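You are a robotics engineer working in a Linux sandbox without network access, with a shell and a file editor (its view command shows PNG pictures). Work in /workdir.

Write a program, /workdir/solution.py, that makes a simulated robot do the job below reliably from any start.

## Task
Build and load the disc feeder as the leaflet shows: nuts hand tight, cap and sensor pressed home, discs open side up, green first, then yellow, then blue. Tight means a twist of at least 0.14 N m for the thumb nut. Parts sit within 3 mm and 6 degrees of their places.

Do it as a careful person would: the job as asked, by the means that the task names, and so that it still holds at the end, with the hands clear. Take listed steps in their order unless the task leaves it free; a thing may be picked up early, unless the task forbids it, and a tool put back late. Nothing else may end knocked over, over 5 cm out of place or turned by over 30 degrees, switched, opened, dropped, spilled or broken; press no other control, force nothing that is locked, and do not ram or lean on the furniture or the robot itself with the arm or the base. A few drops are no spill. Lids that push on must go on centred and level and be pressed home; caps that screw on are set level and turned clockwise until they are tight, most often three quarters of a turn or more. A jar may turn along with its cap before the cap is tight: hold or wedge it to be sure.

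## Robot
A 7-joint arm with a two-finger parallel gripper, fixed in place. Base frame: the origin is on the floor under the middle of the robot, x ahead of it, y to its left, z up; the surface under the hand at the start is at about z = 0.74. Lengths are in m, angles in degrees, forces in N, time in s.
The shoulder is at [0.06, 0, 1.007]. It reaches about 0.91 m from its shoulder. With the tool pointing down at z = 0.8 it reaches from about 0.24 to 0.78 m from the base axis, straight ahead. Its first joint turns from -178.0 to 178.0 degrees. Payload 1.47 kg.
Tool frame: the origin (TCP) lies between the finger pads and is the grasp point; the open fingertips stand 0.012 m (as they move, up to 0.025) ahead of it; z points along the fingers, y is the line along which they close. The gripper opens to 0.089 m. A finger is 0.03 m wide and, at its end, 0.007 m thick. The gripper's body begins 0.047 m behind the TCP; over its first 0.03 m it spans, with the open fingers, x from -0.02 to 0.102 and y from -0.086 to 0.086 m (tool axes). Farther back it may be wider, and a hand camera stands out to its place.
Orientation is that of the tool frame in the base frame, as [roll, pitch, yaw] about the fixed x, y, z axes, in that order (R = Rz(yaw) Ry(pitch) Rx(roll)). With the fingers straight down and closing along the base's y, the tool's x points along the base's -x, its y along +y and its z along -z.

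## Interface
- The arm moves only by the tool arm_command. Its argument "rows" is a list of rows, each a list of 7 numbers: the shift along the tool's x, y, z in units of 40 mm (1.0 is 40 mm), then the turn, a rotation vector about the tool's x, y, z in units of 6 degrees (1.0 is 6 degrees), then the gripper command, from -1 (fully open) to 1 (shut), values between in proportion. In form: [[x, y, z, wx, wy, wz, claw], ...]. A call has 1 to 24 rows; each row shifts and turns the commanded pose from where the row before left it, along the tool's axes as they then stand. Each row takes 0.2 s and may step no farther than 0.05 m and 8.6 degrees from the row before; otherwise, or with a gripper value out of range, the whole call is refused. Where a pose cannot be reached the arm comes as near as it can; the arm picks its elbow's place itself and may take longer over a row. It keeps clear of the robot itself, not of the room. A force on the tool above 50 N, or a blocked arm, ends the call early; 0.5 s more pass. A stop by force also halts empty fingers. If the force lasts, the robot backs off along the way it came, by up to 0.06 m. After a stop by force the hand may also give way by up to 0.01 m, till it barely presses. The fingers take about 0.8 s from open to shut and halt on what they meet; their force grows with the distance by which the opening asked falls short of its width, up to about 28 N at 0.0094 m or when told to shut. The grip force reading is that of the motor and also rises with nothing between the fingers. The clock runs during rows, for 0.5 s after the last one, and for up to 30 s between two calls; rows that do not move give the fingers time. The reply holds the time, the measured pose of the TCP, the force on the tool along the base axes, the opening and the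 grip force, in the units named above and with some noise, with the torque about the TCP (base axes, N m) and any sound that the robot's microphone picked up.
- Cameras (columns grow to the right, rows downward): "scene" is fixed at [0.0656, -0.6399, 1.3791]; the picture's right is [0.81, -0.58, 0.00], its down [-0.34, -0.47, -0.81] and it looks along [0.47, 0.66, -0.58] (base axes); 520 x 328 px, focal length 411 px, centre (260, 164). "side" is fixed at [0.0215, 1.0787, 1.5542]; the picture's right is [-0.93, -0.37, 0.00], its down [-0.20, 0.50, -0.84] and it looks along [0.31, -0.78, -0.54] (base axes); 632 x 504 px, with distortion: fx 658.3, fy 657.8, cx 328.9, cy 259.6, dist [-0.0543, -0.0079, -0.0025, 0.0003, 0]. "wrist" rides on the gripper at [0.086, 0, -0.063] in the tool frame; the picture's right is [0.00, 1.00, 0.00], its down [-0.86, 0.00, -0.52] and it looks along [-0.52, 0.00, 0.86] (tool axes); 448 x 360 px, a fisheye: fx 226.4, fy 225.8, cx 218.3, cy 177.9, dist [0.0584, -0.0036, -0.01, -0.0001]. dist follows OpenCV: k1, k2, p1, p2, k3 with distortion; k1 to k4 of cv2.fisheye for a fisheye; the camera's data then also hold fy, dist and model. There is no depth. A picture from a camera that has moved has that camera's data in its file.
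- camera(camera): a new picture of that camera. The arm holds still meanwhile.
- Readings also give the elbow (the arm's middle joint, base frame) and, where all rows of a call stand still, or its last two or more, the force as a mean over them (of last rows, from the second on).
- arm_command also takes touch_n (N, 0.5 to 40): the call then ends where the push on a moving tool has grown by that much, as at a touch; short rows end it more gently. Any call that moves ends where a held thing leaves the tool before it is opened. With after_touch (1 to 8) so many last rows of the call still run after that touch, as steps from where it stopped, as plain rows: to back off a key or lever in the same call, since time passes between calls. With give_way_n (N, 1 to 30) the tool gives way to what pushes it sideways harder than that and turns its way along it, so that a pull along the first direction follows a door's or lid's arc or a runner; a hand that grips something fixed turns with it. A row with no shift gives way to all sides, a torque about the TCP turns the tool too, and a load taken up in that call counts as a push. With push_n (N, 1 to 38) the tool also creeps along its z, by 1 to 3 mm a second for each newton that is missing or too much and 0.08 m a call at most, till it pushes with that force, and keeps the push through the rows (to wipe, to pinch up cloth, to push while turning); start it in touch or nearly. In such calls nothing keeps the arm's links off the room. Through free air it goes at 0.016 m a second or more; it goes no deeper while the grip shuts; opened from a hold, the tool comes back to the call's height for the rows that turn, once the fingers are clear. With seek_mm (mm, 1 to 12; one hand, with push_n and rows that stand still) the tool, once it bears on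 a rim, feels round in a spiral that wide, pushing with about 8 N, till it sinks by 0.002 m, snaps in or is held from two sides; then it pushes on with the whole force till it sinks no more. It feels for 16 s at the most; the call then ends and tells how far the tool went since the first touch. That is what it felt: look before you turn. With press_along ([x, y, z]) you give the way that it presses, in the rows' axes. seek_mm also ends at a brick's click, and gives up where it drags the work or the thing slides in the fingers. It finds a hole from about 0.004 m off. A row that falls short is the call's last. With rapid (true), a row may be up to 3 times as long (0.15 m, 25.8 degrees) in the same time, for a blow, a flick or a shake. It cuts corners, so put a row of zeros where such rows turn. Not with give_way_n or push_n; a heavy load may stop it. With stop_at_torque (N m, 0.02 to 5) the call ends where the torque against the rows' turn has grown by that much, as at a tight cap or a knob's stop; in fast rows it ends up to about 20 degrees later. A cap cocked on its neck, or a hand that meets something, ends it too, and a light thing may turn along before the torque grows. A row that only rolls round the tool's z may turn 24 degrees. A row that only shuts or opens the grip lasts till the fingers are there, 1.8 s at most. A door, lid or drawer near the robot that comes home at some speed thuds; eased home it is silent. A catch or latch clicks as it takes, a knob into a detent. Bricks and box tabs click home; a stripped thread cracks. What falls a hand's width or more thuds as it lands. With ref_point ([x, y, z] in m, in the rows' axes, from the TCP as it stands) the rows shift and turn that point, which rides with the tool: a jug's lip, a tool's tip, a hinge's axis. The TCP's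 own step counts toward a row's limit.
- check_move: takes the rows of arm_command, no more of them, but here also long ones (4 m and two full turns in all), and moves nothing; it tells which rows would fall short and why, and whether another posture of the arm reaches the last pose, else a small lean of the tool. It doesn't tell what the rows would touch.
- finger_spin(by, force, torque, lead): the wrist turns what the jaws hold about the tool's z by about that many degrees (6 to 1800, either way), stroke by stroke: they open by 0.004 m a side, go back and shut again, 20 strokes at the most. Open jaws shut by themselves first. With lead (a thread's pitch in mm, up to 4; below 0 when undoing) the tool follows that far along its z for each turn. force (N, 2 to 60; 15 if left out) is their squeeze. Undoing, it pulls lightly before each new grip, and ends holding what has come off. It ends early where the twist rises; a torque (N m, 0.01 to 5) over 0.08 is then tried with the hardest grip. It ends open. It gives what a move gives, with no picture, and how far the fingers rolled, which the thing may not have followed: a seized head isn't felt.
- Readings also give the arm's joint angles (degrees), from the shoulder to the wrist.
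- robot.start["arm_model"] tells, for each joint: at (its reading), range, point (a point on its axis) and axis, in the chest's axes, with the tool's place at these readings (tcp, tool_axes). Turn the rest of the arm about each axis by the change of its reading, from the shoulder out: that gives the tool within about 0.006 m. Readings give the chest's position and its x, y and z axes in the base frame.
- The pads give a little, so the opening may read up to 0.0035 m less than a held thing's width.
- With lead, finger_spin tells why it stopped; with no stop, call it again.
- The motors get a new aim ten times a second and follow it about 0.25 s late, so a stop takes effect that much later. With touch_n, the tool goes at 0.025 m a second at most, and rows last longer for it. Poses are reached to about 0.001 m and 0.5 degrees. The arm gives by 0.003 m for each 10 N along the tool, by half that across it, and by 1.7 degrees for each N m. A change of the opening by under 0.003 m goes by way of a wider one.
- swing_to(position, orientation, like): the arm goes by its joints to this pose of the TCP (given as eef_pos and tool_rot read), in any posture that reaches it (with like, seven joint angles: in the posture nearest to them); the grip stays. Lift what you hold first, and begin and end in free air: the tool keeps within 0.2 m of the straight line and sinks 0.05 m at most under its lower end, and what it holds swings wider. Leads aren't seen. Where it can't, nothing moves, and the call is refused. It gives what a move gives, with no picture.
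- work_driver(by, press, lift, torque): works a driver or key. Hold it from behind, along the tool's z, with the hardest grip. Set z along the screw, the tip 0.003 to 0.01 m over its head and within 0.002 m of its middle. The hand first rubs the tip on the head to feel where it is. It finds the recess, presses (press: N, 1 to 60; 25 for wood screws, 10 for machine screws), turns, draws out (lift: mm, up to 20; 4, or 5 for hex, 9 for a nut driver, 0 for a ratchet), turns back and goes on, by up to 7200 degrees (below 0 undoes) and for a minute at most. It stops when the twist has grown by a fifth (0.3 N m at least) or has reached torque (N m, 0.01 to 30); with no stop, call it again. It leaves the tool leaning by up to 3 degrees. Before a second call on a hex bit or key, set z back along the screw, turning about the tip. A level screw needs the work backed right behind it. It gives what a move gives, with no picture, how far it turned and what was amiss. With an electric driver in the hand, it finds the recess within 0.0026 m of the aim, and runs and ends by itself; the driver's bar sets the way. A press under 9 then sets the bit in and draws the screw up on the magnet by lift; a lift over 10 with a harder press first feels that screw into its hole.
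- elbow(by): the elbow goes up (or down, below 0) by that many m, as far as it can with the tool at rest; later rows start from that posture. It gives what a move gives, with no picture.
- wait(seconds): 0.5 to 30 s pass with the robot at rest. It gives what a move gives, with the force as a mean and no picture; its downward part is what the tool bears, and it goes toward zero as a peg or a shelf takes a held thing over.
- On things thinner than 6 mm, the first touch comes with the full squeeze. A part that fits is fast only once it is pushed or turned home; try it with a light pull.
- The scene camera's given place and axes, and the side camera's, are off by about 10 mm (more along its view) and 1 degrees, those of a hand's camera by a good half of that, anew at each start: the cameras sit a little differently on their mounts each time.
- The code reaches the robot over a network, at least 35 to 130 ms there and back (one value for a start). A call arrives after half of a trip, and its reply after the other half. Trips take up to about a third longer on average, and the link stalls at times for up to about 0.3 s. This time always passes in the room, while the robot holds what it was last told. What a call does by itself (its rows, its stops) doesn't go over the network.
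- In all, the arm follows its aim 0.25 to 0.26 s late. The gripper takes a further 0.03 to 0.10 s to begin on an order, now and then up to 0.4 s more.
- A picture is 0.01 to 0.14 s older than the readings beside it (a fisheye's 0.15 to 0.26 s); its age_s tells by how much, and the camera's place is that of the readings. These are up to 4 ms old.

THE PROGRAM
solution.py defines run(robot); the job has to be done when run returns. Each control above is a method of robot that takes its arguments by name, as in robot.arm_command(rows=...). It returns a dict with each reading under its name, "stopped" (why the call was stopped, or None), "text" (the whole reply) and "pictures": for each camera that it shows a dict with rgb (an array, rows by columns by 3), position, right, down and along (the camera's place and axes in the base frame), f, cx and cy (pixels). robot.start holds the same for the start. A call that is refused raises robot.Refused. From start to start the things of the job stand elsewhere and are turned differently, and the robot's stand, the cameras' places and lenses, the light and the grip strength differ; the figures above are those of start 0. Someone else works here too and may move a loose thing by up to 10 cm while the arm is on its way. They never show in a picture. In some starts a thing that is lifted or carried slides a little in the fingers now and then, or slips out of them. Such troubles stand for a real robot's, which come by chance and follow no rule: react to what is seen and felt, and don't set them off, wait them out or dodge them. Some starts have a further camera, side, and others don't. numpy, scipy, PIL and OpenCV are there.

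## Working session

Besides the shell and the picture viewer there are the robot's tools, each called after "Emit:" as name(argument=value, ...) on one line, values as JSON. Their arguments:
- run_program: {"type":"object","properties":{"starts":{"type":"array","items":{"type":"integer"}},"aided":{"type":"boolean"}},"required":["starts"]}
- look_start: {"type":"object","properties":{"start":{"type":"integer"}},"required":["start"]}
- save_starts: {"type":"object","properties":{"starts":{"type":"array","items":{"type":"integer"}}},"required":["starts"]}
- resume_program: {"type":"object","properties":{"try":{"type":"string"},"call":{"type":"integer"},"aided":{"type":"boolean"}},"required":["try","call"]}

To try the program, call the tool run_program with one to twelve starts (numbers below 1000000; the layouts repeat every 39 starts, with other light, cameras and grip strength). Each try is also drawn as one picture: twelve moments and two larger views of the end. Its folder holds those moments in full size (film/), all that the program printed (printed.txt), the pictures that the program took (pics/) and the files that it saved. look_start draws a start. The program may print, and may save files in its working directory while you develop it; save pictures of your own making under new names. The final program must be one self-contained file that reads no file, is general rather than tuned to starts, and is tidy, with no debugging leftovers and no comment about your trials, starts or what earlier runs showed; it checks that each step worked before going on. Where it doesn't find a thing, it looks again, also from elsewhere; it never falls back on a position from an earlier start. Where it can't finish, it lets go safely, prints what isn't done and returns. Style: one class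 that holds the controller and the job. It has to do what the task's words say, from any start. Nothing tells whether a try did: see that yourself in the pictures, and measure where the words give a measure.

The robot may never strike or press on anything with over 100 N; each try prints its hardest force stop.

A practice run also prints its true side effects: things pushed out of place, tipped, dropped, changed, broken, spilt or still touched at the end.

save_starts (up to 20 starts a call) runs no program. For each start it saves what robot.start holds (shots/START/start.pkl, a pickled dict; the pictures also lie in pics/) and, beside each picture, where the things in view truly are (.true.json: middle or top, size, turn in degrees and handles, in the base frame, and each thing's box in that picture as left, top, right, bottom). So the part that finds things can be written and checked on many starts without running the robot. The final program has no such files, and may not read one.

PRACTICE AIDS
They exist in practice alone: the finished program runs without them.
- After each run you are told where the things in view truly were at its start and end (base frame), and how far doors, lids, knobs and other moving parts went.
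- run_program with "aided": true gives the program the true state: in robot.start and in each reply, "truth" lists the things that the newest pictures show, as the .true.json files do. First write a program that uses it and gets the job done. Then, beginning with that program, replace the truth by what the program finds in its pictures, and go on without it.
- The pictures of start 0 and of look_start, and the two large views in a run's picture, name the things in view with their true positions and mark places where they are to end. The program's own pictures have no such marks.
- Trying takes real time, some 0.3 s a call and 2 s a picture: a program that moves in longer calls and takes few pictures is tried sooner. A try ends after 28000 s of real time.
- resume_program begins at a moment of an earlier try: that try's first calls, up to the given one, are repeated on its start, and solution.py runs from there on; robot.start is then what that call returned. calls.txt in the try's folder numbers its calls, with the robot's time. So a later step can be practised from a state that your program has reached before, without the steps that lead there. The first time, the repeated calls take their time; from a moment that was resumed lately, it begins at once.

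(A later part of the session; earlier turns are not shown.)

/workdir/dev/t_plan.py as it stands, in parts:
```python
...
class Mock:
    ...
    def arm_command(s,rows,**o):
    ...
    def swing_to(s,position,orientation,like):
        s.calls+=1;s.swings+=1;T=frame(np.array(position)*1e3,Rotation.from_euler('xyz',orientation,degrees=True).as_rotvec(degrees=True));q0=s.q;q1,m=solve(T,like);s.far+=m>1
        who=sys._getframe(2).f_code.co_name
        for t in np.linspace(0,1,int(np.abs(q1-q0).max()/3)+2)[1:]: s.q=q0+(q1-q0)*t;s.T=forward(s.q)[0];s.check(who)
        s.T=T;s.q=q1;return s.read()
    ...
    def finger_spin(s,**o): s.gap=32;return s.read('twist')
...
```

Emit:
run_program(starts=[268,273,277,279,282,283,286,288,289,292,294,304])

```text
start 268: the program ran to its end; ended at 1252 s after 647 calls; force stops 0; side effects: none; picture: runs/038_start268/film.png
truly, at the start (base frame, m): pusher block middle [0.267, 0.326, 0.759], turned 150.0 degrees; air cylinder middle [0.434, 0.754, 0.757], turned 99.0 degrees; magazine bridge middle [0.431, 0.224, 0.748], turned 40.0 degrees; magazine tube middle [0.612, 0.374, 0.78], turned -70.0 degrees; test disc middle [0.205, 0.599, 0.756], turned -107.0 degrees; test disc middle [0.436, 0.621, 0.752], turned -97.0 degrees; test disc middle [0.269, 0.474, 0.756], turned -69.0 degrees; light sensor middle [0.809, 0.223, 0.757], turned -32.0 degrees; thumb nut middle [0.603, 0.03, 0.75], turned 30.0 degrees; thumb nut middle [0.306, 0.232, 0.746], turned 144.0 degrees; pivot cap middle [0.165, 0.461, 0.751], turned -116.0 degrees; kitting tray middle [0.216, 0.528, 0.746], turned -49.0 degrees
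truly, at the end (base frame, m): pusher block middle [0.464, 0.347, 0.773], turned -45.0 degrees; air cylinder middle [0.411, 0.401, 0.787], turned -45.0 degrees; magazine bridge middle [0.506, 0.305, 0.789], turned -45.0 degrees; magazine tube middle [0.506, 0.305, 0.827], turned -54.0 degrees; test disc middle [0.507, 0.304, 0.766], turned 118.0 degrees; test disc middle [0.506, 0.305, 0.79], turned 158.0 degrees; test disc middle [0.506, 0.304, 0.814], turned -171.0 degrees; light sensor middle [0.586, 0.289, 0.771], turned -45.0 degrees; thumb nut middle [0.471, 0.27, 0.803], turned 73.0 degrees; thumb nut middle [0.54, 0.339, 0.803], turned 115.0 degrees; pivot cap middle [0.371, 0.44, 0.794], turned -57.0 degrees; kitting tray middle [0.626, 0.116, 0.746], turned -55.0 degrees; leaflet middle [0.703, 0.514, 0.873], turned -49.0 degrees; kitting tray middle [0.216, 0.528, 0.746], turned -49.0 degrees
Trying again: the cylinder is not where it was.
The feeder is built and loaded.

start 273: the program ran to its end; ended at 1131 s after 593 calls; force stops 0; side effects: none; picture: runs/038_start273/film.png
truly, at the start (base frame, m): pusher block middle [0.323, 0.208, 0.759], turned 25.0 degrees; air cylinder middle [0.463, 0.369, 0.761], turned 82.0 degrees; magazine bridge middle [0.309, 0.017, 0.748], turned -19.0 degrees; magazine tube middle [0.409, -0.274, 0.784], turned 112.0 degrees; test disc middle [0.605, 0.03, 0.752], turned -84.0 degrees; test disc middle [0.357, 0.125, 0.752], turned 89.0 degrees; test disc middle [0.599, 0.109, 0.752], turned -145.0 degrees; light sensor middle [0.435, -0.197, 0.761], turned -83.0 degrees; thumb nut middle [0.708, -0.183, 0.746], turned 17.0 degrees; thumb nut middle [0.271, -0.2, 0.746], turned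 -77.0 degrees; pivot cap middle [0.31, 0.116, 0.748], turned -128.0 degrees; leaflet middle [0.768, 0.163, 0.873], turned -96.0 degrees; kitting tray middle [0.448, -0.22, 0.746], turned -90.0 degrees
truly, at the end (base frame, m): pusher block middle [0.474, 0.067, 0.773], turned -90.0 degrees; air cylinder middle [0.474, 0.143, 0.787], turned -90.0 degrees; magazine bridge middle [0.473, 0.008, 0.789], turned -90.0 degrees; magazine tube middle [0.474, 0.008, 0.827], turned 157.0 degrees; test disc middle [0.473, 0.008, 0.766], turned -41.0 degrees; test disc middle [0.474, 0.009, 0.79], turned 145.0 degrees; test disc middle [0.473, 0.008, 0.814], turned -103.0 degrees; light sensor middle [0.519, -0.06, 0.771], turned -90.0 degrees; thumb nut middle [0.522, 0.008, 0.803], turned 13.0 degrees; thumb nut middle [0.424, 0.008, 0.803], turned -65.0 degrees; pivot cap middle [0.473, 0.199, 0.794], turned -55.0 degrees; kitting tray middle [0.448, -0.22, 0.746], turned -90.0 degrees; leaflet middle [0.768, 0.163, 0.873], turned -96.0 degrees; kitting tray middle [0.448, 0.365, 0.746], turned -95.0 degrees
Trying again: the cap is not where it was.
The feeder is built and loaded.

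start 277: the program ran to its end; ended at 1057 s after 506 calls; force stops 0; side effects: none; picture: runs/038_start277/film.png
truly, at the start (base frame, m): pusher block middle [0.184, 0.368, 0.759], turned -166.0 degrees; air cylinder middle [-0.104, 0.421, 0.761], turned 68.0 degrees; magazine bridge middle [0.385, 0.584, 0.752], turned -4.0 degrees; magazine tube middle [0.19, 0.625, 0.78], turned -46.0 degrees; test disc middle [0.112, 0.638, 0.752], turned 94.0 degrees; test disc middle [-0.096, 0.671, 0.752], turned 30.0 degrees; test disc middle [0.045, 0.67, 0.752], turned 75.0 degrees; light sensor middle [0.374, 0.433, 0.761], turned -137.0 degrees; thumb nut middle [0.453, 0.337, 0.746], turned 117.0 degrees; thumb nut middle [0.265, 0.668, 0.746], turned 159.0 degrees; pivot cap middle [0.111, 0.326, 0.748], turned 87.0 degrees; kitting tray middle [0.424, 0.533, 0.746], turned -7.0 degrees
truly, at the end (base frame, m): pusher block middle [0.133, 0.523, 0.773], turned 0.0 degrees; air cylinder middle [0.057, 0.523, 0.787], turned 0.0 degrees; magazine bridge middle [0.192, 0.523, 0.789], turned 0.0 degrees; magazine tube middle [0.192, 0.524, 0.827], turned -56.0 degrees; test disc middle [0.192, 0.523, 0.766], turned 7.0 degrees; test disc middle [0.193, 0.523, 0.79], turned -80.0 degrees; test disc middle [0.193, 0.523, 0.814], turned -11.0 degrees; light sensor middle [0.26, 0.569, 0.771], turned 0.0 degrees; thumb nut middle [0.192, 0.474, 0.803], turned 132.0 degrees; thumb nut middle [0.192, 0.572, 0.803], turned -171.0 degrees; pivot cap middle [0.001, 0.523, 0.794], turned -168.0 degrees; kitting tray middle [0.424, 0.533, 0.746], turned -7.0 degrees; kitting tray middle [-0.166, 0.484, 0.746], turned -2.0 degrees; leaflet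 middle [0.12, 0.843, 0.873], turned -8.0 degrees
Trying again: the sensor is not where it was.
The feeder is built and loaded.

start 279: the program ran to its end; ended at 956 s after 487 calls; force stops 0; side effects: none; picture: runs/038_start279/film.png
truly, at the start (base frame, m): pusher block middle [0.284, 0.216, 0.759], turned -20.0 degrees; air cylinder middle [0.231, 0.488, 0.761], turned 61.0 degrees; magazine bridge middle [0.621, 0.074, 0.752], turned -39.0 degrees; magazine tube middle [0.654, 0.262, 0.78], turned 74.0 degrees; test disc middle [0.598, 0.313, 0.752], turned 136.0 degrees; test disc middle [0.373, 0.624, 0.752], turned -2.0 degrees; test disc middle [0.169, 0.302, 0.752], turned 155.0 degrees; light sensor middle [0.71, 0.201, 0.757], turned 127.0 degrees; thumb nut middle [0.402, 0.155, 0.746], turned -71.0 degrees; thumb nut middle [0.353, 0.119, 0.746], turned 16.0 degrees; pivot cap middle [0.293, 0.46, 0.751], turned 117.0 degrees; kitting tray middle [0.624, 0.011, 0.746], turned -42.0 degrees
truly, at the end (base frame, m): pusher block middle [0.464, 0.276, 0.773], turned -45.0 degrees; air cylinder middle [0.411, 0.33, 0.787], turned -45.0 degrees; magazine bridge middle [0.506, 0.234, 0.789], turned -45.0 degrees; magazine tube middle [0.506, 0.234, 0.827], turned 86.0 degrees; test disc middle [0.505, 0.234, 0.766], turned 103.0 degrees; test disc middle [0.505, 0.234, 0.79], turned -99.0 degrees; test disc middle [0.507, 0.234, 0.814], turned 64.0 degrees; light sensor middle [0.586, 0.218, 0.771], turned -45.0 degrees; thumb nut middle [0.54, 0.269, 0.803], turned -87.0 degrees; thumb nut middle [0.471, 0.199, 0.803], turned 22.0 degrees; pivot cap middle [0.371, 0.369, 0.794], turned -169.0 degrees; kitting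 tray middle [0.624, 0.011, 0.746], turned -42.0 degrees; kitting tray middle [0.246, 0.458, 0.746], turned -45.0 degrees; leaflet middle [0.682, 0.491, 0.873], turned -52.0 degrees
The feeder is built and loaded.

start 282: the program ran to its end; ended at 2854 s after 1210 calls; force stops 0; side effects: none; picture: runs/038_start282/film.png
truly, at the start (base frame, m): pusher block middle [0.18, 0.648, 0.763], turned -50.0 degrees; air cylinder middle [0.251, 0.617, 0.761], turned 40.0 degrees; magazine bridge middle [0.609, 0.219, 0.752], turned -153.0 degrees; magazine tube middle [0.777, 0.487, 0.78], turned 20.0 degrees; test disc middle [0.27, 0.426, 0.752], turned 119.0 degrees; test disc middle [0.215, 0.781, 0.756], turned -92.0 degrees; test disc middle [0.111, 0.457, 0.752], turned -16.0 degrees; light sensor middle [0.685, 0.118, 0.757], turned -92.0 degrees; thumb nut middle [0.542, 0.119, 0.75], turned -103.0 degrees; thumb nut middle [0.339, 0.364, 0.746], turned -111.0 degrees; pivot cap middle [0.056, 0.54, 0.748], turned -125.0 degrees; kitting tray middle [0.607, 0.221, 0.746], turned -45.0 degrees
truly, at the end (base frame, m): pusher block middle [0.429, 0.453, 0.773], turned -45.0 degrees; air cylinder middle [0.376, 0.507, 0.787], turned -45.0 degrees; magazine bridge middle [0.47, 0.411, 0.789], turned -45.0 degrees; magazine tube middle [0.777, 0.487, 0.78], turned 20.0 degrees; test disc middle [0.27, 0.426, 0.752], turned 119.0 degrees; test disc middle [0.215, 0.781, 0.756], turned -92.0 degrees; test disc middle [0.111, 0.457, 0.752], turned -16.0 degrees; light sensor middle [0.551, 0.395, 0.771], turned -45.0 degrees; thumb nut middle [0.436, 0.376, 0.803], turned -122.0 degrees; thumb nut middle [0.505, 0.445, 0.803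], turned -146.0 degrees; pivot cap middle [0.335, 0.546, 0.794], turned -83.0 degrees; leaflet middle [0.538, 0.719, 0.873], turned -42.0 degrees; kitting tray middle [0.607, 0.221, 0.746], turned -45.0 degrees; kitting tray middle [0.199, 0.651, 0.746], turned -41.0 degrees
Trying again: the pusher is not where it was.
Trying again: the held thing left the tool; the commanded pose is now the measured one.
Trying again: the held thing left the tool; the commanded pose is now the measured one.
Trying again: the held thing left the tool; the commanded pose is now the measured one.
Trying again: the held thing left the tool; the commanded pose is now the measured one.
Trying again: the held thing left the tool; the commanded pose is now the measured one.
Trying again: the held thing left the tool; the commanded pose is now the measured one.
Trying again: the held thing left the tool; the commanded pose is now the measured one.
Trying again: the held thing left the tool; the commanded pose is now the measured one.
Trying again: the held thing left the tool; the commanded pose is now the measured one.
Trying again: the held thing left the tool; the commanded pose is now the measured one.
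Trying again: the held thing left the tool; the commanded pose is now the measured one.
Trying again: the held thing left the tool; the commanded pose is now the measured one.
Trying again: the held thing left the tool; the commanded pose is now the measured one.
Trying again: the held thing left the tool; the commanded pose is now the measured one.
Trying again: the held thing left the tool; the commanded pose is now the measured one.
Trying again: the held thing left the tool; the commanded pose is now the measured one.
Trying again: the held thing left the tool; the commanded pose is now the measured one.
Trying again: the held thing left the tool; the commanded pose is now the measured one.
Trying again: the held thing left the tool; the commanded pose is now the measured one.
Stopped: the second nut could not be fitted. Not fitted: second nut, tube, green disc, yellow disc, blue disc.

start 283: the program ran to its end; ended at 1170 s after 609 calls; force stops 0; side effects: none; picture: runs/038_start283/film.png
truly, at the start (base frame, m): pusher block middle [0.262, 0.435, 0.759], turned 20.0 degrees; air cylinder middle [0.212, 0.638, 0.761], turned -174.0 degrees; magazine bridge middle [0.797, 0.356, 0.748], turned 29.0 degrees; magazine tube middle [0.442, 0.159, 0.78], turned 167.0 degrees; test disc middle [0.367, 0.682, 0.756], turned -56.0 degrees; test disc middle [0.142, 0.49, 0.752], turned -115.0 degrees; test disc middle [0.352, 0.305, 0.752], turned 63.0 degrees; light sensor middle [0.539, 0.147, 0.761], turned -59.0 degrees; thumb nut middle [0.596, 0.177, 0.75], turned 14.0 degrees; thumb nut middle [0.472, 0.245, 0.746], turned -127.0 degrees; pivot cap middle [0.38, 0.211, 0.748], turned 167.0 degrees; kitting tray middle [0.277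, 0.621, 0.746], turned -48.0 degrees
truly, at the end (base frame, m): pusher block middle [0.464, 0.417, 0.773], turned -45.0 degrees; air cylinder middle [0.411, 0.471, 0.787], turned -45.0 degrees; magazine bridge middle [0.506, 0.376, 0.789], turned -45.0 degrees; magazine tube middle [0.506, 0.376, 0.827], turned -178.0 degrees; test disc middle [0.506, 0.377, 0.766], turned -178.0 degrees; test disc middle [0.506, 0.376, 0.79], turned 121.0 degrees; test disc middle [0.506, 0.376, 0.814], turned -30.0 degrees; light sensor middle [0.586, 0.36, 0.771], turned -45.0 degrees; thumb nut middle [0.471, 0.341, 0.803], turned 27.0 degrees; thumb nut middle [0.54, 0.41, 0.803], turned -129.0 degrees; pivot cap middle [0.371, 0.511, 0.794], turned 107.0 degrees; kitting tray middle [0.649, 0.197, 0.746], turned -45.0 degrees; kitting tray middle [0.277, 0.621, 0.746], turned -48.0 degrees; leaflet middle [0.666, 0.663, 0.873], turned -39.0 degrees
Trying again: the pusher is not where it was.
The feeder is built and loaded.

start 286: the program ran to its end; ended at 1198 s after 587 calls; force stops 0; side effects: none; picture: runs/038_start286/film.png
truly, at the start (base frame, m): pusher block middle [0.148, 0.439, 0.763], turned -121.0 degrees; air cylinder middle [0.155, 0.542, 0.761], turned 126.0 degrees; magazine bridge middle [0.579, 0.14, 0.752], turned 160.0 degrees; magazine tube middle [0.726, 0.271, 0.78], turned 117.0 degrees; test disc middle [0.325, 0.266, 0.752], turned -155.0 degrees; test disc middle [0.266, 0.688, 0.752], turned -16.0 degrees; test disc middle [0.222, 0.274, 0.752], turned -15.0 degrees; light sensor middle [0.365, 0.183, 0.757], turned 160.0 degrees; thumb nut middle [0.275, 0.219, 0.746], turned 72.0 degrees; thumb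 nut middle [0.685, 0.129, 0.75], turned -149.0 degrees; pivot cap middle [0.219, 0.584, 0.751], turned 120.0 degrees; kitting tray middle [0.153, 0.533, 0.746], turned -46.0 degrees; linen tray middle [-0.026, 0.688, 0.755], turned -45.0 degrees
truly, at the end (base frame, m): pusher block middle [0.393, 0.347, 0.773], turned -45.0 degrees; air cylinder middle [0.34, 0.4, 0.787], turned -45.0 degrees; magazine bridge middle [0.435, 0.305, 0.789], turned 135.0 degrees; magazine tube middle [0.435, 0.305, 0.827], turned 132.0 degrees; test disc middle [0.434, 0.306, 0.766], turned 103.0 degrees; test disc middle [0.435, 0.305, 0.79], turned -138.0 degrees; test disc middle [0.434, 0.306, 0.814], turned -123.0 degrees; light sensor middle [0.515, 0.289, 0.771], turned -45.0 degrees; thumb nut middle [0.4, 0.27, 0.803], turned 53.0 degrees; thumb nut middle [0.47, 0.339, 0.803], turned -76.0 degrees; pivot cap middle [0.3, 0.44, 0.794], turned -179.0 degrees; kitting tray middle [0.567, 0.118, 0.746], turned -47.0 degrees; leaflet middle [0.568, 0.513, 0.873], turned -42.0 degrees; kitting tray middle [0.153, 0.533, 0.746], turned -46.0 degrees
Trying again: the pusher is not where it was.
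The feeder is built and loaded.

start 288: the program ran to its end; ended at 1065 s after 559 calls; force stops 0; side effects: none; picture: runs/038_start288/film.png
truly, at the start (base frame, m): pusher block middle [0.317, 0.328, 0.759], turned 104.0 degrees; air cylinder middle [0.691, 0.379, 0.757], turned 74.0 degrees; magazine bridge middle [0.583, -0.235, 0.752], turned -88.0 degrees; magazine tube middle [0.56, -0.335, 0.784], turned 101.0 degrees; test disc middle [0.409, -0.021, 0.752], turned -4.0 degrees; test disc middle [0.647, 0.12, 0.752], turned -168.0 degrees; test disc middle [0.471, 0.264, 0.756], turned 110.0 degrees; light sensor middle [0.338, -0.189, 0.757], turned 103.0 degrees; thumb nut middle [0.448, -0.32, 0.75], turned 153.0 degrees; thumb nut middle [0.387, 0.052, 0.746], turned 104.0 degrees; pivot cap middle [0.392, 0.423, 0.748], turned -77.0 degrees; kitting tray middle [0.537, -0.279, 0.746], turned -91.0 degrees
truly, at the end (base frame, m): pusher block middle [0.523, 0.017, 0.773], turned -90.0 degrees; air cylinder middle [0.524, 0.093, 0.787], turned -90.0 degrees; magazine bridge middle [0.523, -0.042, 0.789], turned -90.0 degrees; magazine tube middle [0.524, -0.042, 0.827], turned 130.0 degrees; test disc middle [0.522, -0.043, 0.766], turned -120.0 degrees; test disc middle [0.523, -0.042, 0.79], turned 86.0 degrees; test disc middle [0.524, -0.041, 0.814], turned -13.0 degrees; light sensor middle [0.569, -0.11, 0.771], turned -90.0 degrees; thumb nut middle [0.474, -0.042, 0.803], turned -179.0 degrees; thumb nut middle [0.572, -0.042, 0.803], turned 72.0 degrees; pivot cap middle [0.523, 0.149, 0.794], turned 103.0 degrees; kitting tray middle [0.537, -0.279, 0.746], turned -91.0 degrees; kitting tray middle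 [0.498, 0.3, 0.746], turned -90.0 degrees; leaflet middle [0.843, 0.036, 0.873], turned -94.0 degrees
The feeder is built and loaded.

start 289: the program ran to its end; ended at 1027 s after 542 calls; force stops 0; side effects: none; picture: runs/038_start289/film.png
truly, at the start (base frame, m): pusher block middle [0.354, 0.289, 0.763], turned -86.0 degrees; air cylinder middle [0.421, 0.196, 0.761], turned -99.0 degrees; magazine bridge middle [0.496, -0.285, 0.752], turned -85.0 degrees; magazine tube middle [0.385, -0.34, 0.784], turned 163.0 degrees; test disc middle [0.291, 0.108, 0.752], turned 156.0 degrees; test disc middle [0.548, 0.194, 0.756], turned -125.0 degrees; test disc middle [0.632, 0.32, 0.752], turned 91.0 degrees; light sensor middle [0.281, -0.217, 0.757], turned -91.0 degrees; thumb nut middle [0.301, -0.138, 0.746], turned 40.0 degrees; thumb nut middle [0.286, -0.327, 0.746], turned -155.0 degrees; pivot cap middle [0.365, 0.14, 0.748], turned -101.0 degrees; leaflet middle [0.735, -0.022, 0.873], turned -87.0 degrees
truly, at the end (base frame, m): pusher block middle [0.473, -0.033, 0.773], turned -89.0 degrees; air cylinder middle [0.473, 0.043, 0.787], turned -90.0 degrees; magazine bridge middle [0.473, -0.092, 0.789], turned -90.0 degrees; magazine tube middle [0.473, -0.093, 0.827], turned -167.0 degrees; test disc middle [0.473, -0.092, 0.766], turned 40.0 degrees; test disc middle [0.473, -0.092, 0.79], turned 127.0 degrees; test disc middle [0.473, -0.093, 0.814], turned -32.0 degrees; light sensor middle [0.519, -0.16, 0.771], turned -90.0 degrees; thumb nut middle [0.522, -0.092, 0.803], turned 39.0 degrees; thumb nut middle [0.424, -0.092, 0.803], turned -6.0 degrees; pivot cap middle [0.473, 0.099, 0.794], turned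 -101.0 degrees; kitting tray middle [0.453, -0.331, 0.746], turned -88.0 degrees; leaflet middle [0.735, -0.022, 0.873], turned -87.0 degrees; kitting tray middle [0.448, 0.25, 0.746], turned -90.0 degrees
The feeder is built and loaded.

start 292: the program ran to its end; ended at 1056 s after 501 calls; force stops 0; side effects: none; picture: runs/038_start292/film.png
truly, at the start (base frame, m): pusher block middle [0.191, 0.598, 0.763], turned -73.0 degrees; air cylinder middle [0.244, 0.341, 0.757], turned -169.0 degrees; magazine bridge middle [0.676, 0.182, 0.752], turned 87.0 degrees; magazine tube middle [0.414, 0.15, 0.78], turned -143.0 degrees; test disc middle [0.147, 0.531, 0.756], turned -24.0 degrees; test disc middle [0.226, 0.513, 0.756], turned -28.0 degrees; test disc middle [0.496, 0.514, 0.752], turned 33.0 degrees; light sensor middle [0.466, 0.082, 0.757], turned 151.0 degrees; thumb nut middle [0.3, 0.287, 0.746], turned -113.0 degrees; thumb nut middle [0.576, 0.125, 0.75], turned -62.0 degrees; pivot cap middle [0.46, 0.211, 0.748], turned 148.0 degrees; kitting tray middle [0.232, 0.591, 0.746], turned -46.0 degrees; linen tray middle [0.009, 0.723, 0.755], turned -45.0 degrees
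truly, at the end (base frame, m): pusher block middle [0.429, 0.382, 0.773], turned -45.0 degrees; air cylinder middle [0.375, 0.436, 0.787], turned -45.0 degrees; magazine bridge middle [0.47, 0.341, 0.789], turned 135.0 degrees; magazine tube middle [0.471, 0.341, 0.827], turned -127.0 degrees; test disc middle [0.471, 0.341, 0.766], turned -155.0 degrees; test disc middle [0.471, 0.341, 0.79], turned -145.0 degrees; test disc middle [0.471, 0.341, 0.814], turned -55.0 degrees; light sensor middle [0.551, 0.325, 0.771], turned -45.0 degrees; thumb nut middle [0.505, 0.375, 0.803], turned -135.0 degrees; thumb nut middle [0.436, 0.305, 0.803], turned -47.0 degrees; pivot cap middle [0.335, 0.475, 0.794], turned 75.0 degrees; kitting tray middle [0.633, 0.159, 0.746], turned -45.0 degrees; kitting tray middle [0.232, 0.591, 0.746], turned -46.0 degrees; leaflet middle [0.668, 0.597, 0.873], turned -53.0 degrees
Trying again: the cylinder is not where it was.
The feeder is built and loaded.

start 294: the program ran to its end; ended at 1023 s after 504 calls; force stops 0; side effects: none; picture: runs/038_start294/film.png
truly, at the start (base frame, m): pusher block middle [0.186, 0.533, 0.763], turned -36.0 degrees; air cylinder middle [0.242, 0.616, 0.761], turned 97.0 degrees; magazine bridge middle [0.684, 0.225, 0.752], turned -42.0 degrees; magazine tube middle [0.473, 0.1, 0.78], turned 88.0 degrees; test disc middle [0.318, 0.395, 0.752], turned -54.0 degrees; test disc middle [0.334, 0.538, 0.756], turned -111.0 degrees; test disc middle [0.483, 0.7, 0.752], turned -19.0 degrees; light sensor middle [0.623, 0.146, 0.761], turned 36.0 degrees; thumb nut middle [0.387, 0.278, 0.746], turned 50.0 degrees; thumb nut middle [0.792, 0.295, 0.746], turned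 -6.0 degrees; pivot cap middle [0.363, 0.331, 0.748], turned -172.0 degrees; kitting tray middle [0.276, 0.58, 0.746], turned -40.0 degrees; linen tray middle [0.08, 0.723, 0.755], turned -45.0 degrees
truly, at the end (base frame, m): pusher block middle [0.499, 0.382, 0.773], turned -45.0 degrees; air cylinder middle [0.446, 0.436, 0.787], turned -45.0 degrees; magazine bridge middle [0.541, 0.34, 0.789], turned -45.0 degrees; magazine tube middle [0.541, 0.339, 0.827], turned 103.0 degrees; test disc middle [0.542, 0.339, 0.766], turned -161.0 degrees; test disc middle [0.542, 0.339, 0.79], turned 146.0 degrees; test disc middle [0.541, 0.339, 0.814], turned -123.0 degrees; light sensor middle [0.622, 0.325, 0.771], turned -45.0 degrees; thumb nut middle [0.506, 0.305, 0.803], turned 15.0 degrees; thumb nut middle [0.576, 0.375, 0.803], turned -9.0 degrees; pivot cap middle [0.406, 0.475, 0.794], turned -84.0 degrees; kitting tray middle [0.684, 0.161, 0.746], turned -45.0 degrees; leaflet middle [0.788, 0.51, 0.873], turned -47.0 degrees; kitting tray middle [0.276, 0.58, 0.746], turned -40.0 degrees
The feeder is built and loaded.

start 304: the program ran to its end; ended at 1403 s after 729 calls; force stops 0; side effects: none; picture: runs/038_start304/film.png
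truly, at the start (base frame, m): pusher block middle [0.365, 0.152, 0.759], turned -46.0 degrees; air cylinder middle [0.27, 0.137, 0.757], turned -83.0 degrees; magazine bridge middle [0.437, -0.218, 0.752], turned 93.0 degrees; magazine tube middle [0.689, -0.332, 0.78], turned 55.0 degrees; test disc middle [0.344, 0.343, 0.756], turned -91.0 degrees; test disc middle [0.486, 0.377, 0.756], turned -43.0 degrees; test disc middle [0.545, 0.236, 0.756], turned 26.0 degrees; light sensor middle [0.378, -0.026, 0.757], turned 168.0 degrees; thumb nut middle [0.311, -0.238, 0.75], turned 109.0 degrees; thumb nut middle [0.325, -0.035, 0.746], turned 23.0 degrees; pivot cap middle [0.272, 0.02, 0.748], turned -170.0 degrees; kitting tray middle [0.451, 0.319, 0.746], turned -94.0 degrees
truly, at the end (base frame, m): pusher block middle [0.474, 0.017, 0.773], turned -90.0 degrees; air cylinder middle [0.474, 0.093, 0.787], turned -90.0 degrees; magazine bridge middle [0.474, -0.042, 0.789], turned 90.0 degrees; magazine tube middle [0.473, -0.042, 0.827], turned 79.0 degrees; test disc middle [0.473, -0.043, 0.766], turned 144.0 degrees; test disc middle [0.473, -0.043, 0.79], turned -169.0 degrees; test disc middle [0.474, -0.043, 0.814], turned -95.0 degrees; light sensor middle [0.519, -0.11, 0.771], turned -90.0 degrees; thumb nut middle [0.424, -0.042, 0.803], turned 90.0 degrees; thumb nut middle [0.522, -0.042, 0.803], turned 25.0 degrees; pivot cap middle [0.473, 0.149, 0.794], turned -92.0 degrees; kitting tray middle [0.43, -0.258, 0.746], turned -93.0 degrees; leaflet middle [0.784, 0.014, 0.873], turned -106.0 degrees; kitting tray middle [0.451, 0.319, 0.746], turned -94.0 degrees
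Trying again: the held thing left the tool; the commanded pose is now the measured one.
Trying again: the held thing left the tool; the commanded pose is now the measured one.
The feeder is built and loaded.
```

```bash
cd /workdir; d=runs/038_start282; grep -n finger_spin $d/calls.txt | tr '\n' ';'; echo; ls $d/pics | wc -l; ls $d/pics | tail -5; awk '{printf "%s:%s:%s ",$1,$2,substr($4,1,3)}' $d/calls.txt | tr ' ' '\n' | sed -n 330,560p | tr '\n' ' '; cat $d/pics/$(ls $d/pics | grep json | tail -1) | head -c 900
```

```text
363:363 626.8 s finger_spin;365:365 687.1 s finger_spin;367:367 751.5 s finger_spin;369:369 814.3 s finger_spin;371:371 874.2 s finger_spin;373:373 927.9 s finger_spin;412:412 1039.0 s finger_spin;414:414 1108.8 s finger_spin;416:416 1173.7 s finger_spin;418:418 1236.0 s finger_spin;420:420 1298.2 s finger_spin;422:422 1367.5 s finger_spin;
412
984_wrist.png
989_wrist.json
989_wrist.png
997_wrist.json
997_wrist.png
330:526.5:swi 331:527.6:wai 332:527.7:cam 333:530.3:arm 334:531.5:swi 335:532.6:wai 336:532.7:cam 337:534.9:swi 338:536.4:arm 339:537.8:arm 340:538.9:wai 341:538.9:cam 342:540.4:arm 343:541.8:swi 344:542.7:swi 345:544.4:swi 346:546.0:swi 347:546.9:swi 348:548.5:swi 349:550.2:swi 350:551.2:swi 351:552.0:swi 352:553.1:wai 353:553.2:cam 354:554.9:swi 355:556.0:wai 356:556.1:cam 357:559.1:arm 358:560.7:arm 359:561.7:arm 360:562.6:arm 361:563.7:swi 362:564.6:swi 363:626.8:fin 364:627.7:swi 365:687.1:fin 366:687.9:swi 367:751.5:fin 368:752.3:swi 369:814.3:fin 370:815.1:swi 371:874.2:fin 372:875.0:swi 373:927.9:fin 374:929.1:arm 375:930.3:arm 376:931.4:wai 377:931.5:cam 378:936.6:swi 379:937.9:swi 380:938.7:swi 381:939.8:wai 382:939.9:cam 383:945.8:arm 384:946.9:swi 385:947.8:swi 386:948.9:wai 387:949.0:cam 388:951.1:swi 389:952.5:arm 390:953.9:arm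 391:955.0:wai 392:955.1:cam 393:956.3:arm 394:957.9:swi 395:958.8:swi 396:959.7:swi 397:960.8:swi 398:961.7:swi 399:962.9:swi 400:963.7:swi 401:964.8:wai 402:964.9:cam 403:966.5:swi 404:967.6:wai 405:967.7:cam 406:970.8:arm 407:972.4:arm 408:973.4:arm 409:974.9:arm 410:976.0:swi 411:976.8:swi 412:1039.0:fin 413:1040.0:swi 414:1108.8:fin 415:1109.6:swi 416:1173.7:fin 417:1174.5:swi 418:1236.0:fin 419:1236.8:swi 420:1298.2:fin 421:1299.0:swi 422:1367.5:fin 423:1368.7:arm 424:1369.8:arm 425:1371.1:swi 426:1373.1:swi 427:1374.2:wai 428:1374.2:cam 429:1376.8:swi 430:1378.6:swi 431:1379.7:wai 432:1379.8:cam 433:1381.6:swi 434:1382.8:swi 435:1383.9:swi 436:1385.0:swi 437:1386.0:swi 438:1387.0:wai 439:1387.2:cam 440:1388.5:swi 441:1389.6:swi 442:1390.9:swi 443:1392.3:swi 444:1393.8:swi 445:1394.9:wai 446:1395.0:cam 447:1417.5:swi 448:1418.6:wai 449:1418.7:cam 450:1425.8:arm 451:1426.9:swi 452:1427.8:swi 453:1428.9:wai 454:1429.0:cam 455:1432.2:swi 456:1433.6:arm 457:1435.0:arm 458:1436.1:wai 459:1436.2:cam 460:1437.4:arm 461:1439.2:swi 462:1440.3:wai 463:1441.3:arm 464:1442.6:swi 465:1445.7:swi 466:1446.5:swi 467:1448.1:arm 468:1449.2:wai 469:1449.3:cam 470:1451.9:swi 471:1453.6:swi 472:1454.7:wai 473:1454.8:cam 474:1456.6:swi 475:1457.9:swi 476:1459.1:swi 477:1460.1:swi 478:1461.0:swi 479:1462.1:wai 480:1462.2:cam 481:1463.6:swi 482:1464.7:swi 483:1466.0:swi 484:1467.4:swi 485:1468.9:swi 486:1470.0:wai 487:1470.1:cam 488:1489.3:swi 489:1490.3:wai 490:1490.4:cam 491:1498.4:arm 492:1499.4:swi 493:1500.3:swi 494:1501.4:wai 495:1501.5:cam 496:1505.2:swi 497:1506.6:arm 498:1508.0:arm 499:1509.1:wai 500:1509.2:cam 501:1510.4:arm 502:1512.1:swi 503:1513.2:wai 504:1514.3:arm 505:1515.8:swi 506:1518.8:swi 507:1519.6:swi 508:1521.4:arm 509:1522.5:wai 510:1522.6:cam 511:1525.1:swi 512:1526.8:swi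 513:1527.9:wai 514:1528.0:cam 515:1529.7:swi 516:1530.9:swi 517:1532.1:swi 518:1533.1:swi 519:1534.2:swi 520:1535.2:wai 521:1535.3:cam 522:1536.7:swi 523:1537.8:swi 524:1539.1:swi 525:1540.5:swi 526:1542.0:swi 527:1543.1:wai 528:1543.4:cam 529:1569.3:swi 530:1570.4:wai 531:1570.5:cam 532:1577.6:arm 533:1578.7:swi 534:1579.6:swi 535:1580.7:wai 536:1580.8:cam 537:1584.8:swi 538:1586.1:arm 539:1587.5:arm 540:1588.6:wai 541:1588.7:cam 542:1589.9:arm 543:1591.6:swi 544:1592.7:wai 545:1593.8:arm 546:1595.3:swi 547:1598.3:swi 548:1599.1:swi 549:1600.9:arm 550:1602.0:wai 551:1602.1:cam 552:1604.7:swi 553:1606.5:swi 554:1607.6:wai 555:1607.7:cam 556:1609.5:swi 557:1610.7:swi 558:1611.9:swi 559:1612.9:swi 560:1613.8:swi {"position": [0.494, 0.4362, 1.0198], "right": [0.7078, -0.7064, -0.0019], "down": [-0.705, -0.7063, -0.0637], "along": [0.0437, 0.0464, -0.998], "f": 226.4, "cx": 218.3, "cy": 177.9, "fy": 225.8, "dist": [0.0584, -0.0036, -0.01, -0.0001], "model": "fisheye", "age_s": 0.234}
```

View /workdir/runs/038_start282/film.png

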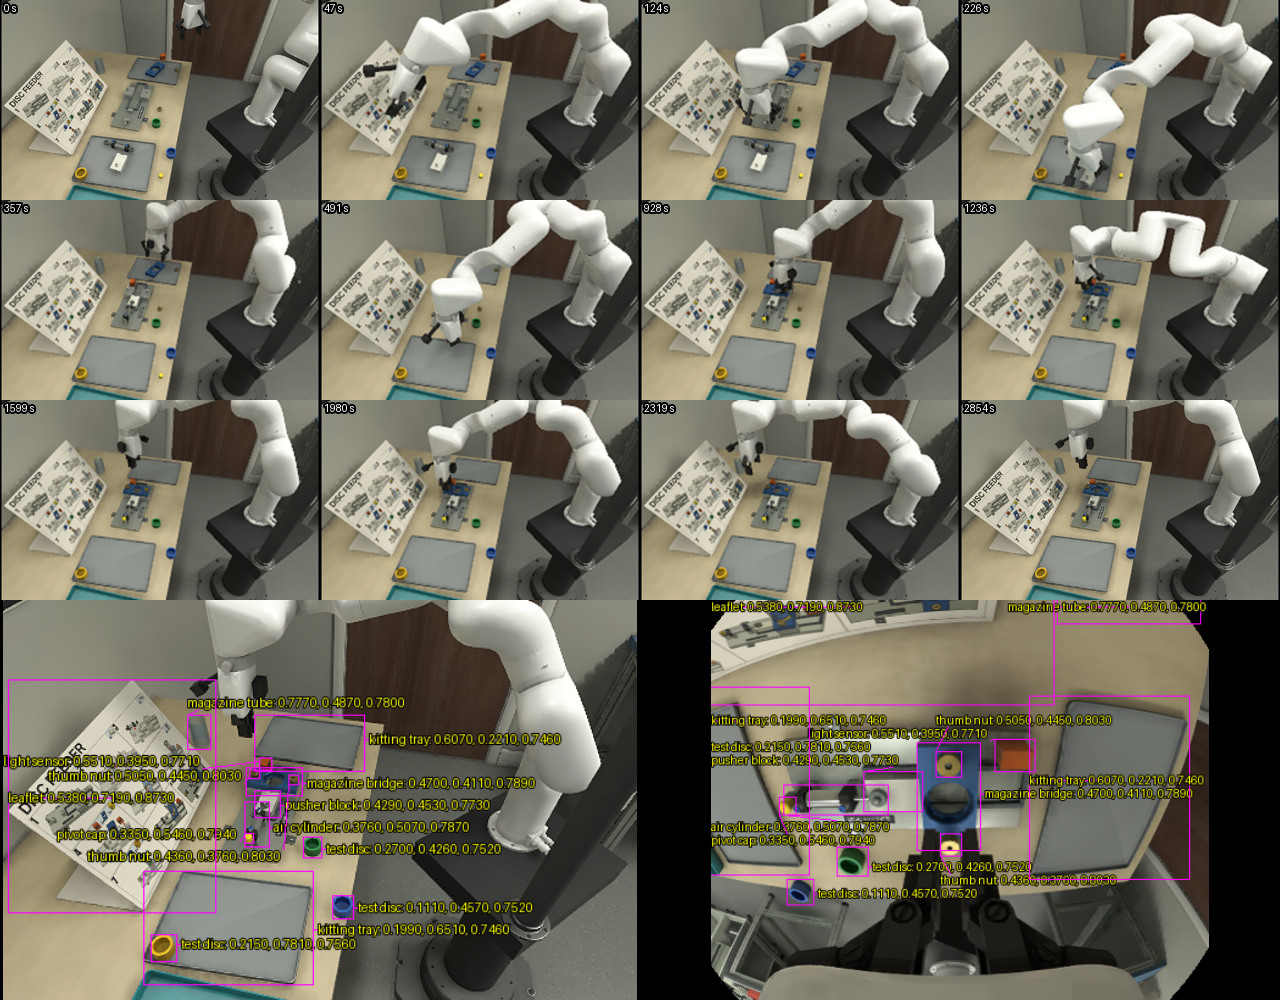

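```bash
cd /workdir; grep -h -B1 "# spun" runs/034_start10[67]/log.txt | cut -c1-260 | head -14; cat > solution.py <<'EOF'
import numpy as np
def run(robot):
    def show(tag,r): print(tag,'|',r['text'].replace('\n',' ; ')[:700].split('joint angles')[0], '...', r['text'].split('\n')[-3:], flush=True)
    r=robot.start; show('start',r); p,o=r['eef_pos'],r['tool_rot']
    show('f25 t.2',robot.finger_spin(by=400,force=25,torque=0.2,lead=1.0))
    r=robot.swing_to(position=p,orientation=o,like=r['joint angles'])
    r=robot.arm_command(rows=[[0,0,0,0,0,0,1]]*3); show('shut',r)
    for k in range(4):
        r=robot.arm_command(rows=[[0,0,0,0,0,0.7,1]]*3); print('turn',r['wrist_torque'],r['grasp_force'],r['finger_gap'])
    r=robot.arm_command(rows=[[0,0,0,0,0,0,0.3]]*3)
    for f,t in ((60,0.2),(25,0.17),(60,0.17),(25,0.15),(25,0.12)):
        r=robot.swing_to(position=p,orientation=o,like=r['joint angles'])
        r=robot.finger_spin(by=300,force=f,torque=t,lead=1.0); print(f,t,r['eef_pos'],r['stopped'],r['text'].split('\n')[-3:])
EOF
```

```text
280 tighten<install<work  {'by': 1440, 'force': 25, 'torque': 0.2, 'lead': 1.0} [364.7 304.6 827.5] F [-0.6  0.1  0.1] gap 32.5 J [ 34   6  11 136  -2  39 152]   
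  # spun [-0.24 -0.83  2.71] strokes: 7
--
282 tighten<install<work  {'by': 1440, 'force': 25, 'torque': 0.2, 'lead': 1.0} [365.1 305.6 825.5] F [-0.4 -0.1 -0.1] gap 32.5 J [ 33   6  12 136  -2  39 152]   
  # spun [0.16 0.17 0.71] strokes: 6
--
284 tighten<install<work  {'by': 1440, 'force': 25, 'torque': 0.2, 'lead': 1.0} [364.9 305.8 825.4] F [-1.3 -0.4  0.1] gap 32.5 J [ 21   6  24 136  -4  38 -33] STOP the twist at the wrist rose to the torque asked for  
  # spun [-0.04  0.37  0.61] stopped: the twist at the wrist rose to the torque asked for
--
324 tighten<install<work  {'by': 1440, 'force': 25, 'torque': 0.2, 'lead': 1.0} [433.9 374.4 828.8] F [-0.2 -0.8 -1. ] gap 32.8 J [ 78  26 -36 113  21  48 175]   
  # spun [-0.41 -0.4   3.99] strokes: 7
--
326 tighten<install<work  {'by': 1440, 'force': 25, 'torque': 0.2, 'lead': 1.0} [434.8 374.2 825.7] F [0.2 0.  0.4] gap 32.8 J [ 79  27 -37 112  22  48 175]   
  # spun [ 0.49 -0.6   0.89] strokes: 6
```

Emit:
resume_program(try="038_start282", call=421)

```text
start 282: the program ran to its end; ended at 1476 s after 18 calls; force stops 2, the hardest at 60 N; side effects: df nut is still touched; picture: runs/039_start282/film.png
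truly, at the start (base frame, m): pusher block middle [0.18, 0.648, 0.763], turned -50.0 degrees; air cylinder middle [0.251, 0.617, 0.761], turned 40.0 degrees; magazine bridge middle [0.609, 0.219, 0.752], turned -153.0 degrees; magazine tube middle [0.777, 0.487, 0.78], turned 20.0 degrees; test disc middle [0.27, 0.426, 0.752], turned 119.0 degrees; test disc middle [0.215, 0.781, 0.756], turned -92.0 degrees; test disc middle [0.111, 0.457, 0.752], turned -16.0 degrees; light sensor middle [0.685, 0.118, 0.757], turned -92.0 degrees; thumb nut middle [0.542, 0.119, 0.75], turned -103.0 degrees; thumb nut middle [0.339, 0.364, 0.746], turned -111.0 degrees; pivot cap middle [0.056, 0.54, 0.748], turned -125.0 degrees; kitting tray middle [0.607, 0.221, 0.746], turned -45.0 degrees
truly, at the end (base frame, m): pusher block middle [0.429, 0.453, 0.773], turned -45.0 degrees; air cylinder middle [0.376, 0.507, 0.787], turned -45.0 degrees; magazine bridge middle [0.47, 0.411, 0.789], turned -45.0 degrees; magazine tube middle [0.777, 0.487, 0.78], turned 20.0 degrees; test disc middle [0.27, 0.426, 0.752], turned 119.0 degrees; test disc middle [0.215, 0.781, 0.756], turned -92.0 degrees; test disc middle [0.111, 0.457, 0.752], turned -16.0 degrees; light sensor middle [0.551, 0.395, 0.771], turned -45.0 degrees; thumb nut middle [0.436, 0.376, 0.803], turned -122.0 degrees; thumb nut middle [0.505, 0.445, 0.803], turned -146.0 degrees; pivot cap middle [0.335, 0.546, 0.794], turned -83.0 degrees; kitting tray middle [0.607, 0.221, 0.746], turned -45.0 degrees; leaflet middle [0.538, 0.719, 0.873], turned -42.0 degrees; kitting tray middle [0.199, 0.651, 0.746], turned -41.0 degrees
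start | time_s: 1299.0 ; eef_pos: [0.5054, 0.4452, 0.8256] ; tool_rot: [-180.0, 0.2, -8.2] ; contact_force: [0.5, -0.8, 0.0] ; wrist_torque: [-0.01, 0.0, 0.01] ; finger_gap: 0.0326 ; grasp_force: 0.1 ;  ... ['elbow: [0.2146, 0.1613, 1.2003]', 'chest position: [0.0001, 0.0, 1.0072]', 'chest axes: [[1.0, 0.0, 0.0], [0.0, 1.0, 0.0], [0.0, 0.0, 1.0]]']
f25 t.2 | time_s: 1347.9 ; eef_pos: [0.5054, 0.446, 0.825] ; tool_rot: [179.5, 0.2, -51.4] ; contact_force: [-0.8, 0.2, -0.3] ; mean force: [-0.07, -0.39, 0.04] ; wrist_torque: [-0.01, 0.0, 0.02] ; finger_gap: 0.0333 ; grasp_force: 0.1 ;  ... ['chest axes: [[1.0, 0.0, 0.0], [0.0, 1.0, 0.0], [0.0, 0.0, 1.0]]', 'fingers rolled: 400.0', 'strokes: 7']
shut | time_s: 1351.1 ; eef_pos: [0.5056, 0.4452, 0.8257] ; tool_rot: [-180.0, 0.0, -8.0] ; contact_force: [0.2, 2.5, 0.2] ; mean force: [0.56, 2.01, -0.02] ; wrist_torque: [0.09, -0.02, 0.02] ; finger_gap: 0.0213 ; grasp_force: 20.5 ;  ... ["joints allow a turn about the tool's z of: [140.0, -250.0]", 'chest position: [0.0001, 0.0001, 1.0072]', 'chest axes: [[1.0, 0.0, 0.0], [0.0, 1.0, -0.0001], [0.0, 0.0001, 1.0]]']
turn [0.04, -0.03, 0.1] 20.7 0.0221
turn [0.03, -0.04, 0.04] 20.4 0.0214
turn [0.04, -0.02, 0.16] 20.9 0.0214
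turn [-0.09, 0.11, -0.02] 20.3 0.0222
60 0.2 [0.505, 0.4459, 0.8251] None ['chest axes: [[1.0, 0.0, 0.0], [0.0, 1.0, 0.0], [0.0, 0.0, 1.0]]', 'fingers rolled: 300.0', 'strokes: 4']
25 0.17 [0.5112, 0.4435, 0.8334] the grip shut on nothing ['fingers rolled: 92.0', 'strokes: 3', 'stopped: the grip shut on nothing']
60 0.17 [0.5037, 0.446, 0.834] the jaws are shut, and hold nothing ['fingers rolled: 0.0', 'strokes: 0', 'stopped: the jaws are shut, and hold nothing']
25 0.15 [0.503, 0.4479, 0.8341] the grip shut on nothing ['fingers rolled: 130.0', 'strokes: 2', 'stopped: the grip shut on nothing']
25 0.12 [0.5054, 0.4462, 0.8334] the jaws are shut, and hold nothing ['fingers rolled: 0.0', 'strokes: 0', 'stopped: the jaws are shut, and hold nothing']
```

```bash
cd /workdir; cp dev/final_038.py solution.py
```

```text
(no output)
```

```bash
cd /workdir; cmp solution.py dev/final_038.py && echo same; wc -l solution.py; grep -n "def tighten" -A60 solution.py
```

```text
same
1752 solution.py
1621:    def tighten(self, name):
1622-        """Screws down a nut that sits on its stud. Returns whether it came tight."""
1623-        stud = apply(self.feeder @ PARTS[name].goal, (0, 0, 3 + fingertip(22)))
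1624-        self.set_fingers(32)
1625-        self.travel(hand(stud + (0, 0, 25), azimuth(stud)))
1626-        for height in (6, 3, 1, 0, 0, 0):
1627-            self.swing(hand(stud + (0, 0, height), azimuth(stud) + twist_of(self.aim)))
1628-            self.reading = self.robot.finger_spin(by=1440, force=25, torque=0.2, lead=1.0)
1629-            self.aim, self.opening = self.tool, self.gap
1630-            if self.reading['stopped']:
1631-                break
1632-        tight = 'twist' in (self.reading['stopped'] or '')
1633-        self.move(line(self.aim, raised(self.aim, 30), 10))
1634-        return tight
1635-
1636-    def put(self, name):
1637-        """Fits the held part and lets it go. Returns False if it has to be gripped anew."""
1638-        for _ in range(2):
1639-            goal = self.bring(name)
1640-            if goal is None:
1641-                break
1642-            above = raised(goal, PARTS[name].entry + 15) @ inverse(self.in_hand)
1643-            if self.seat(name, goal):
1644-                self.release(name, 45 if PARTS[name].model is DISC else 9)
1645-                return True
1646-            self.move(line(self.aim, above, 8), touch_n=20)
1647-        return False
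1648-
1649-    def recover(self, mishap):
1650-        """Takes stock after a mishap."""
1651-        print(f'Trying again: {mishap}.')
1652-        self.reading = self.robot.wait(seconds=0.5)
1653-        self.aim = self.tool
1654-        if self.held and abs(self.gap - self.width) > 4:
1655-            self.places[self.held], self.held = self.tool @ self.in_hand, None
1656-        self.move(line(self.aim, raised(self.aim, 12), 6), touch_n=15)
1657-
1658-    def install(self, name):
1659-        """Gets a part into its place, wherever it lies and whatever befalls it on the way."""
1660-        part, lost = PARTS[name], name not in self.places
1661-        self.views, self.misses, self.fast = [], [], not (part.snaps or part.model is NUT)
1662-        for _ in range(20):
1663-            try:
1664-                if lost:
1665-                    if self.fast and self.is_over_seat(name) and self.is_home(name):
1666-                        return
1667-                    self.find(name)
1668-                    lost = False
1669-                if not self.held:
1670-                    self.pick(name, *self.approach(name))
1671-                if self.held and not self.put(name):
1672-                    self.park(name)
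1673-                    continue
1674-                if not self.fast:
1675-                    self.fast = self.press_home(name) if part.snaps else self.tighten(name)
1676-                self.opening = OPEN
1677-                self.move(line(self.aim, raised(self.aim, 25), 12))
1678-                if self.fast and self.is_home(name):
1679-                    return
1680-                lost, self.fast = True, not (part.snaps or part.model is NUT)
1681-            except LookupError as mishap:
```

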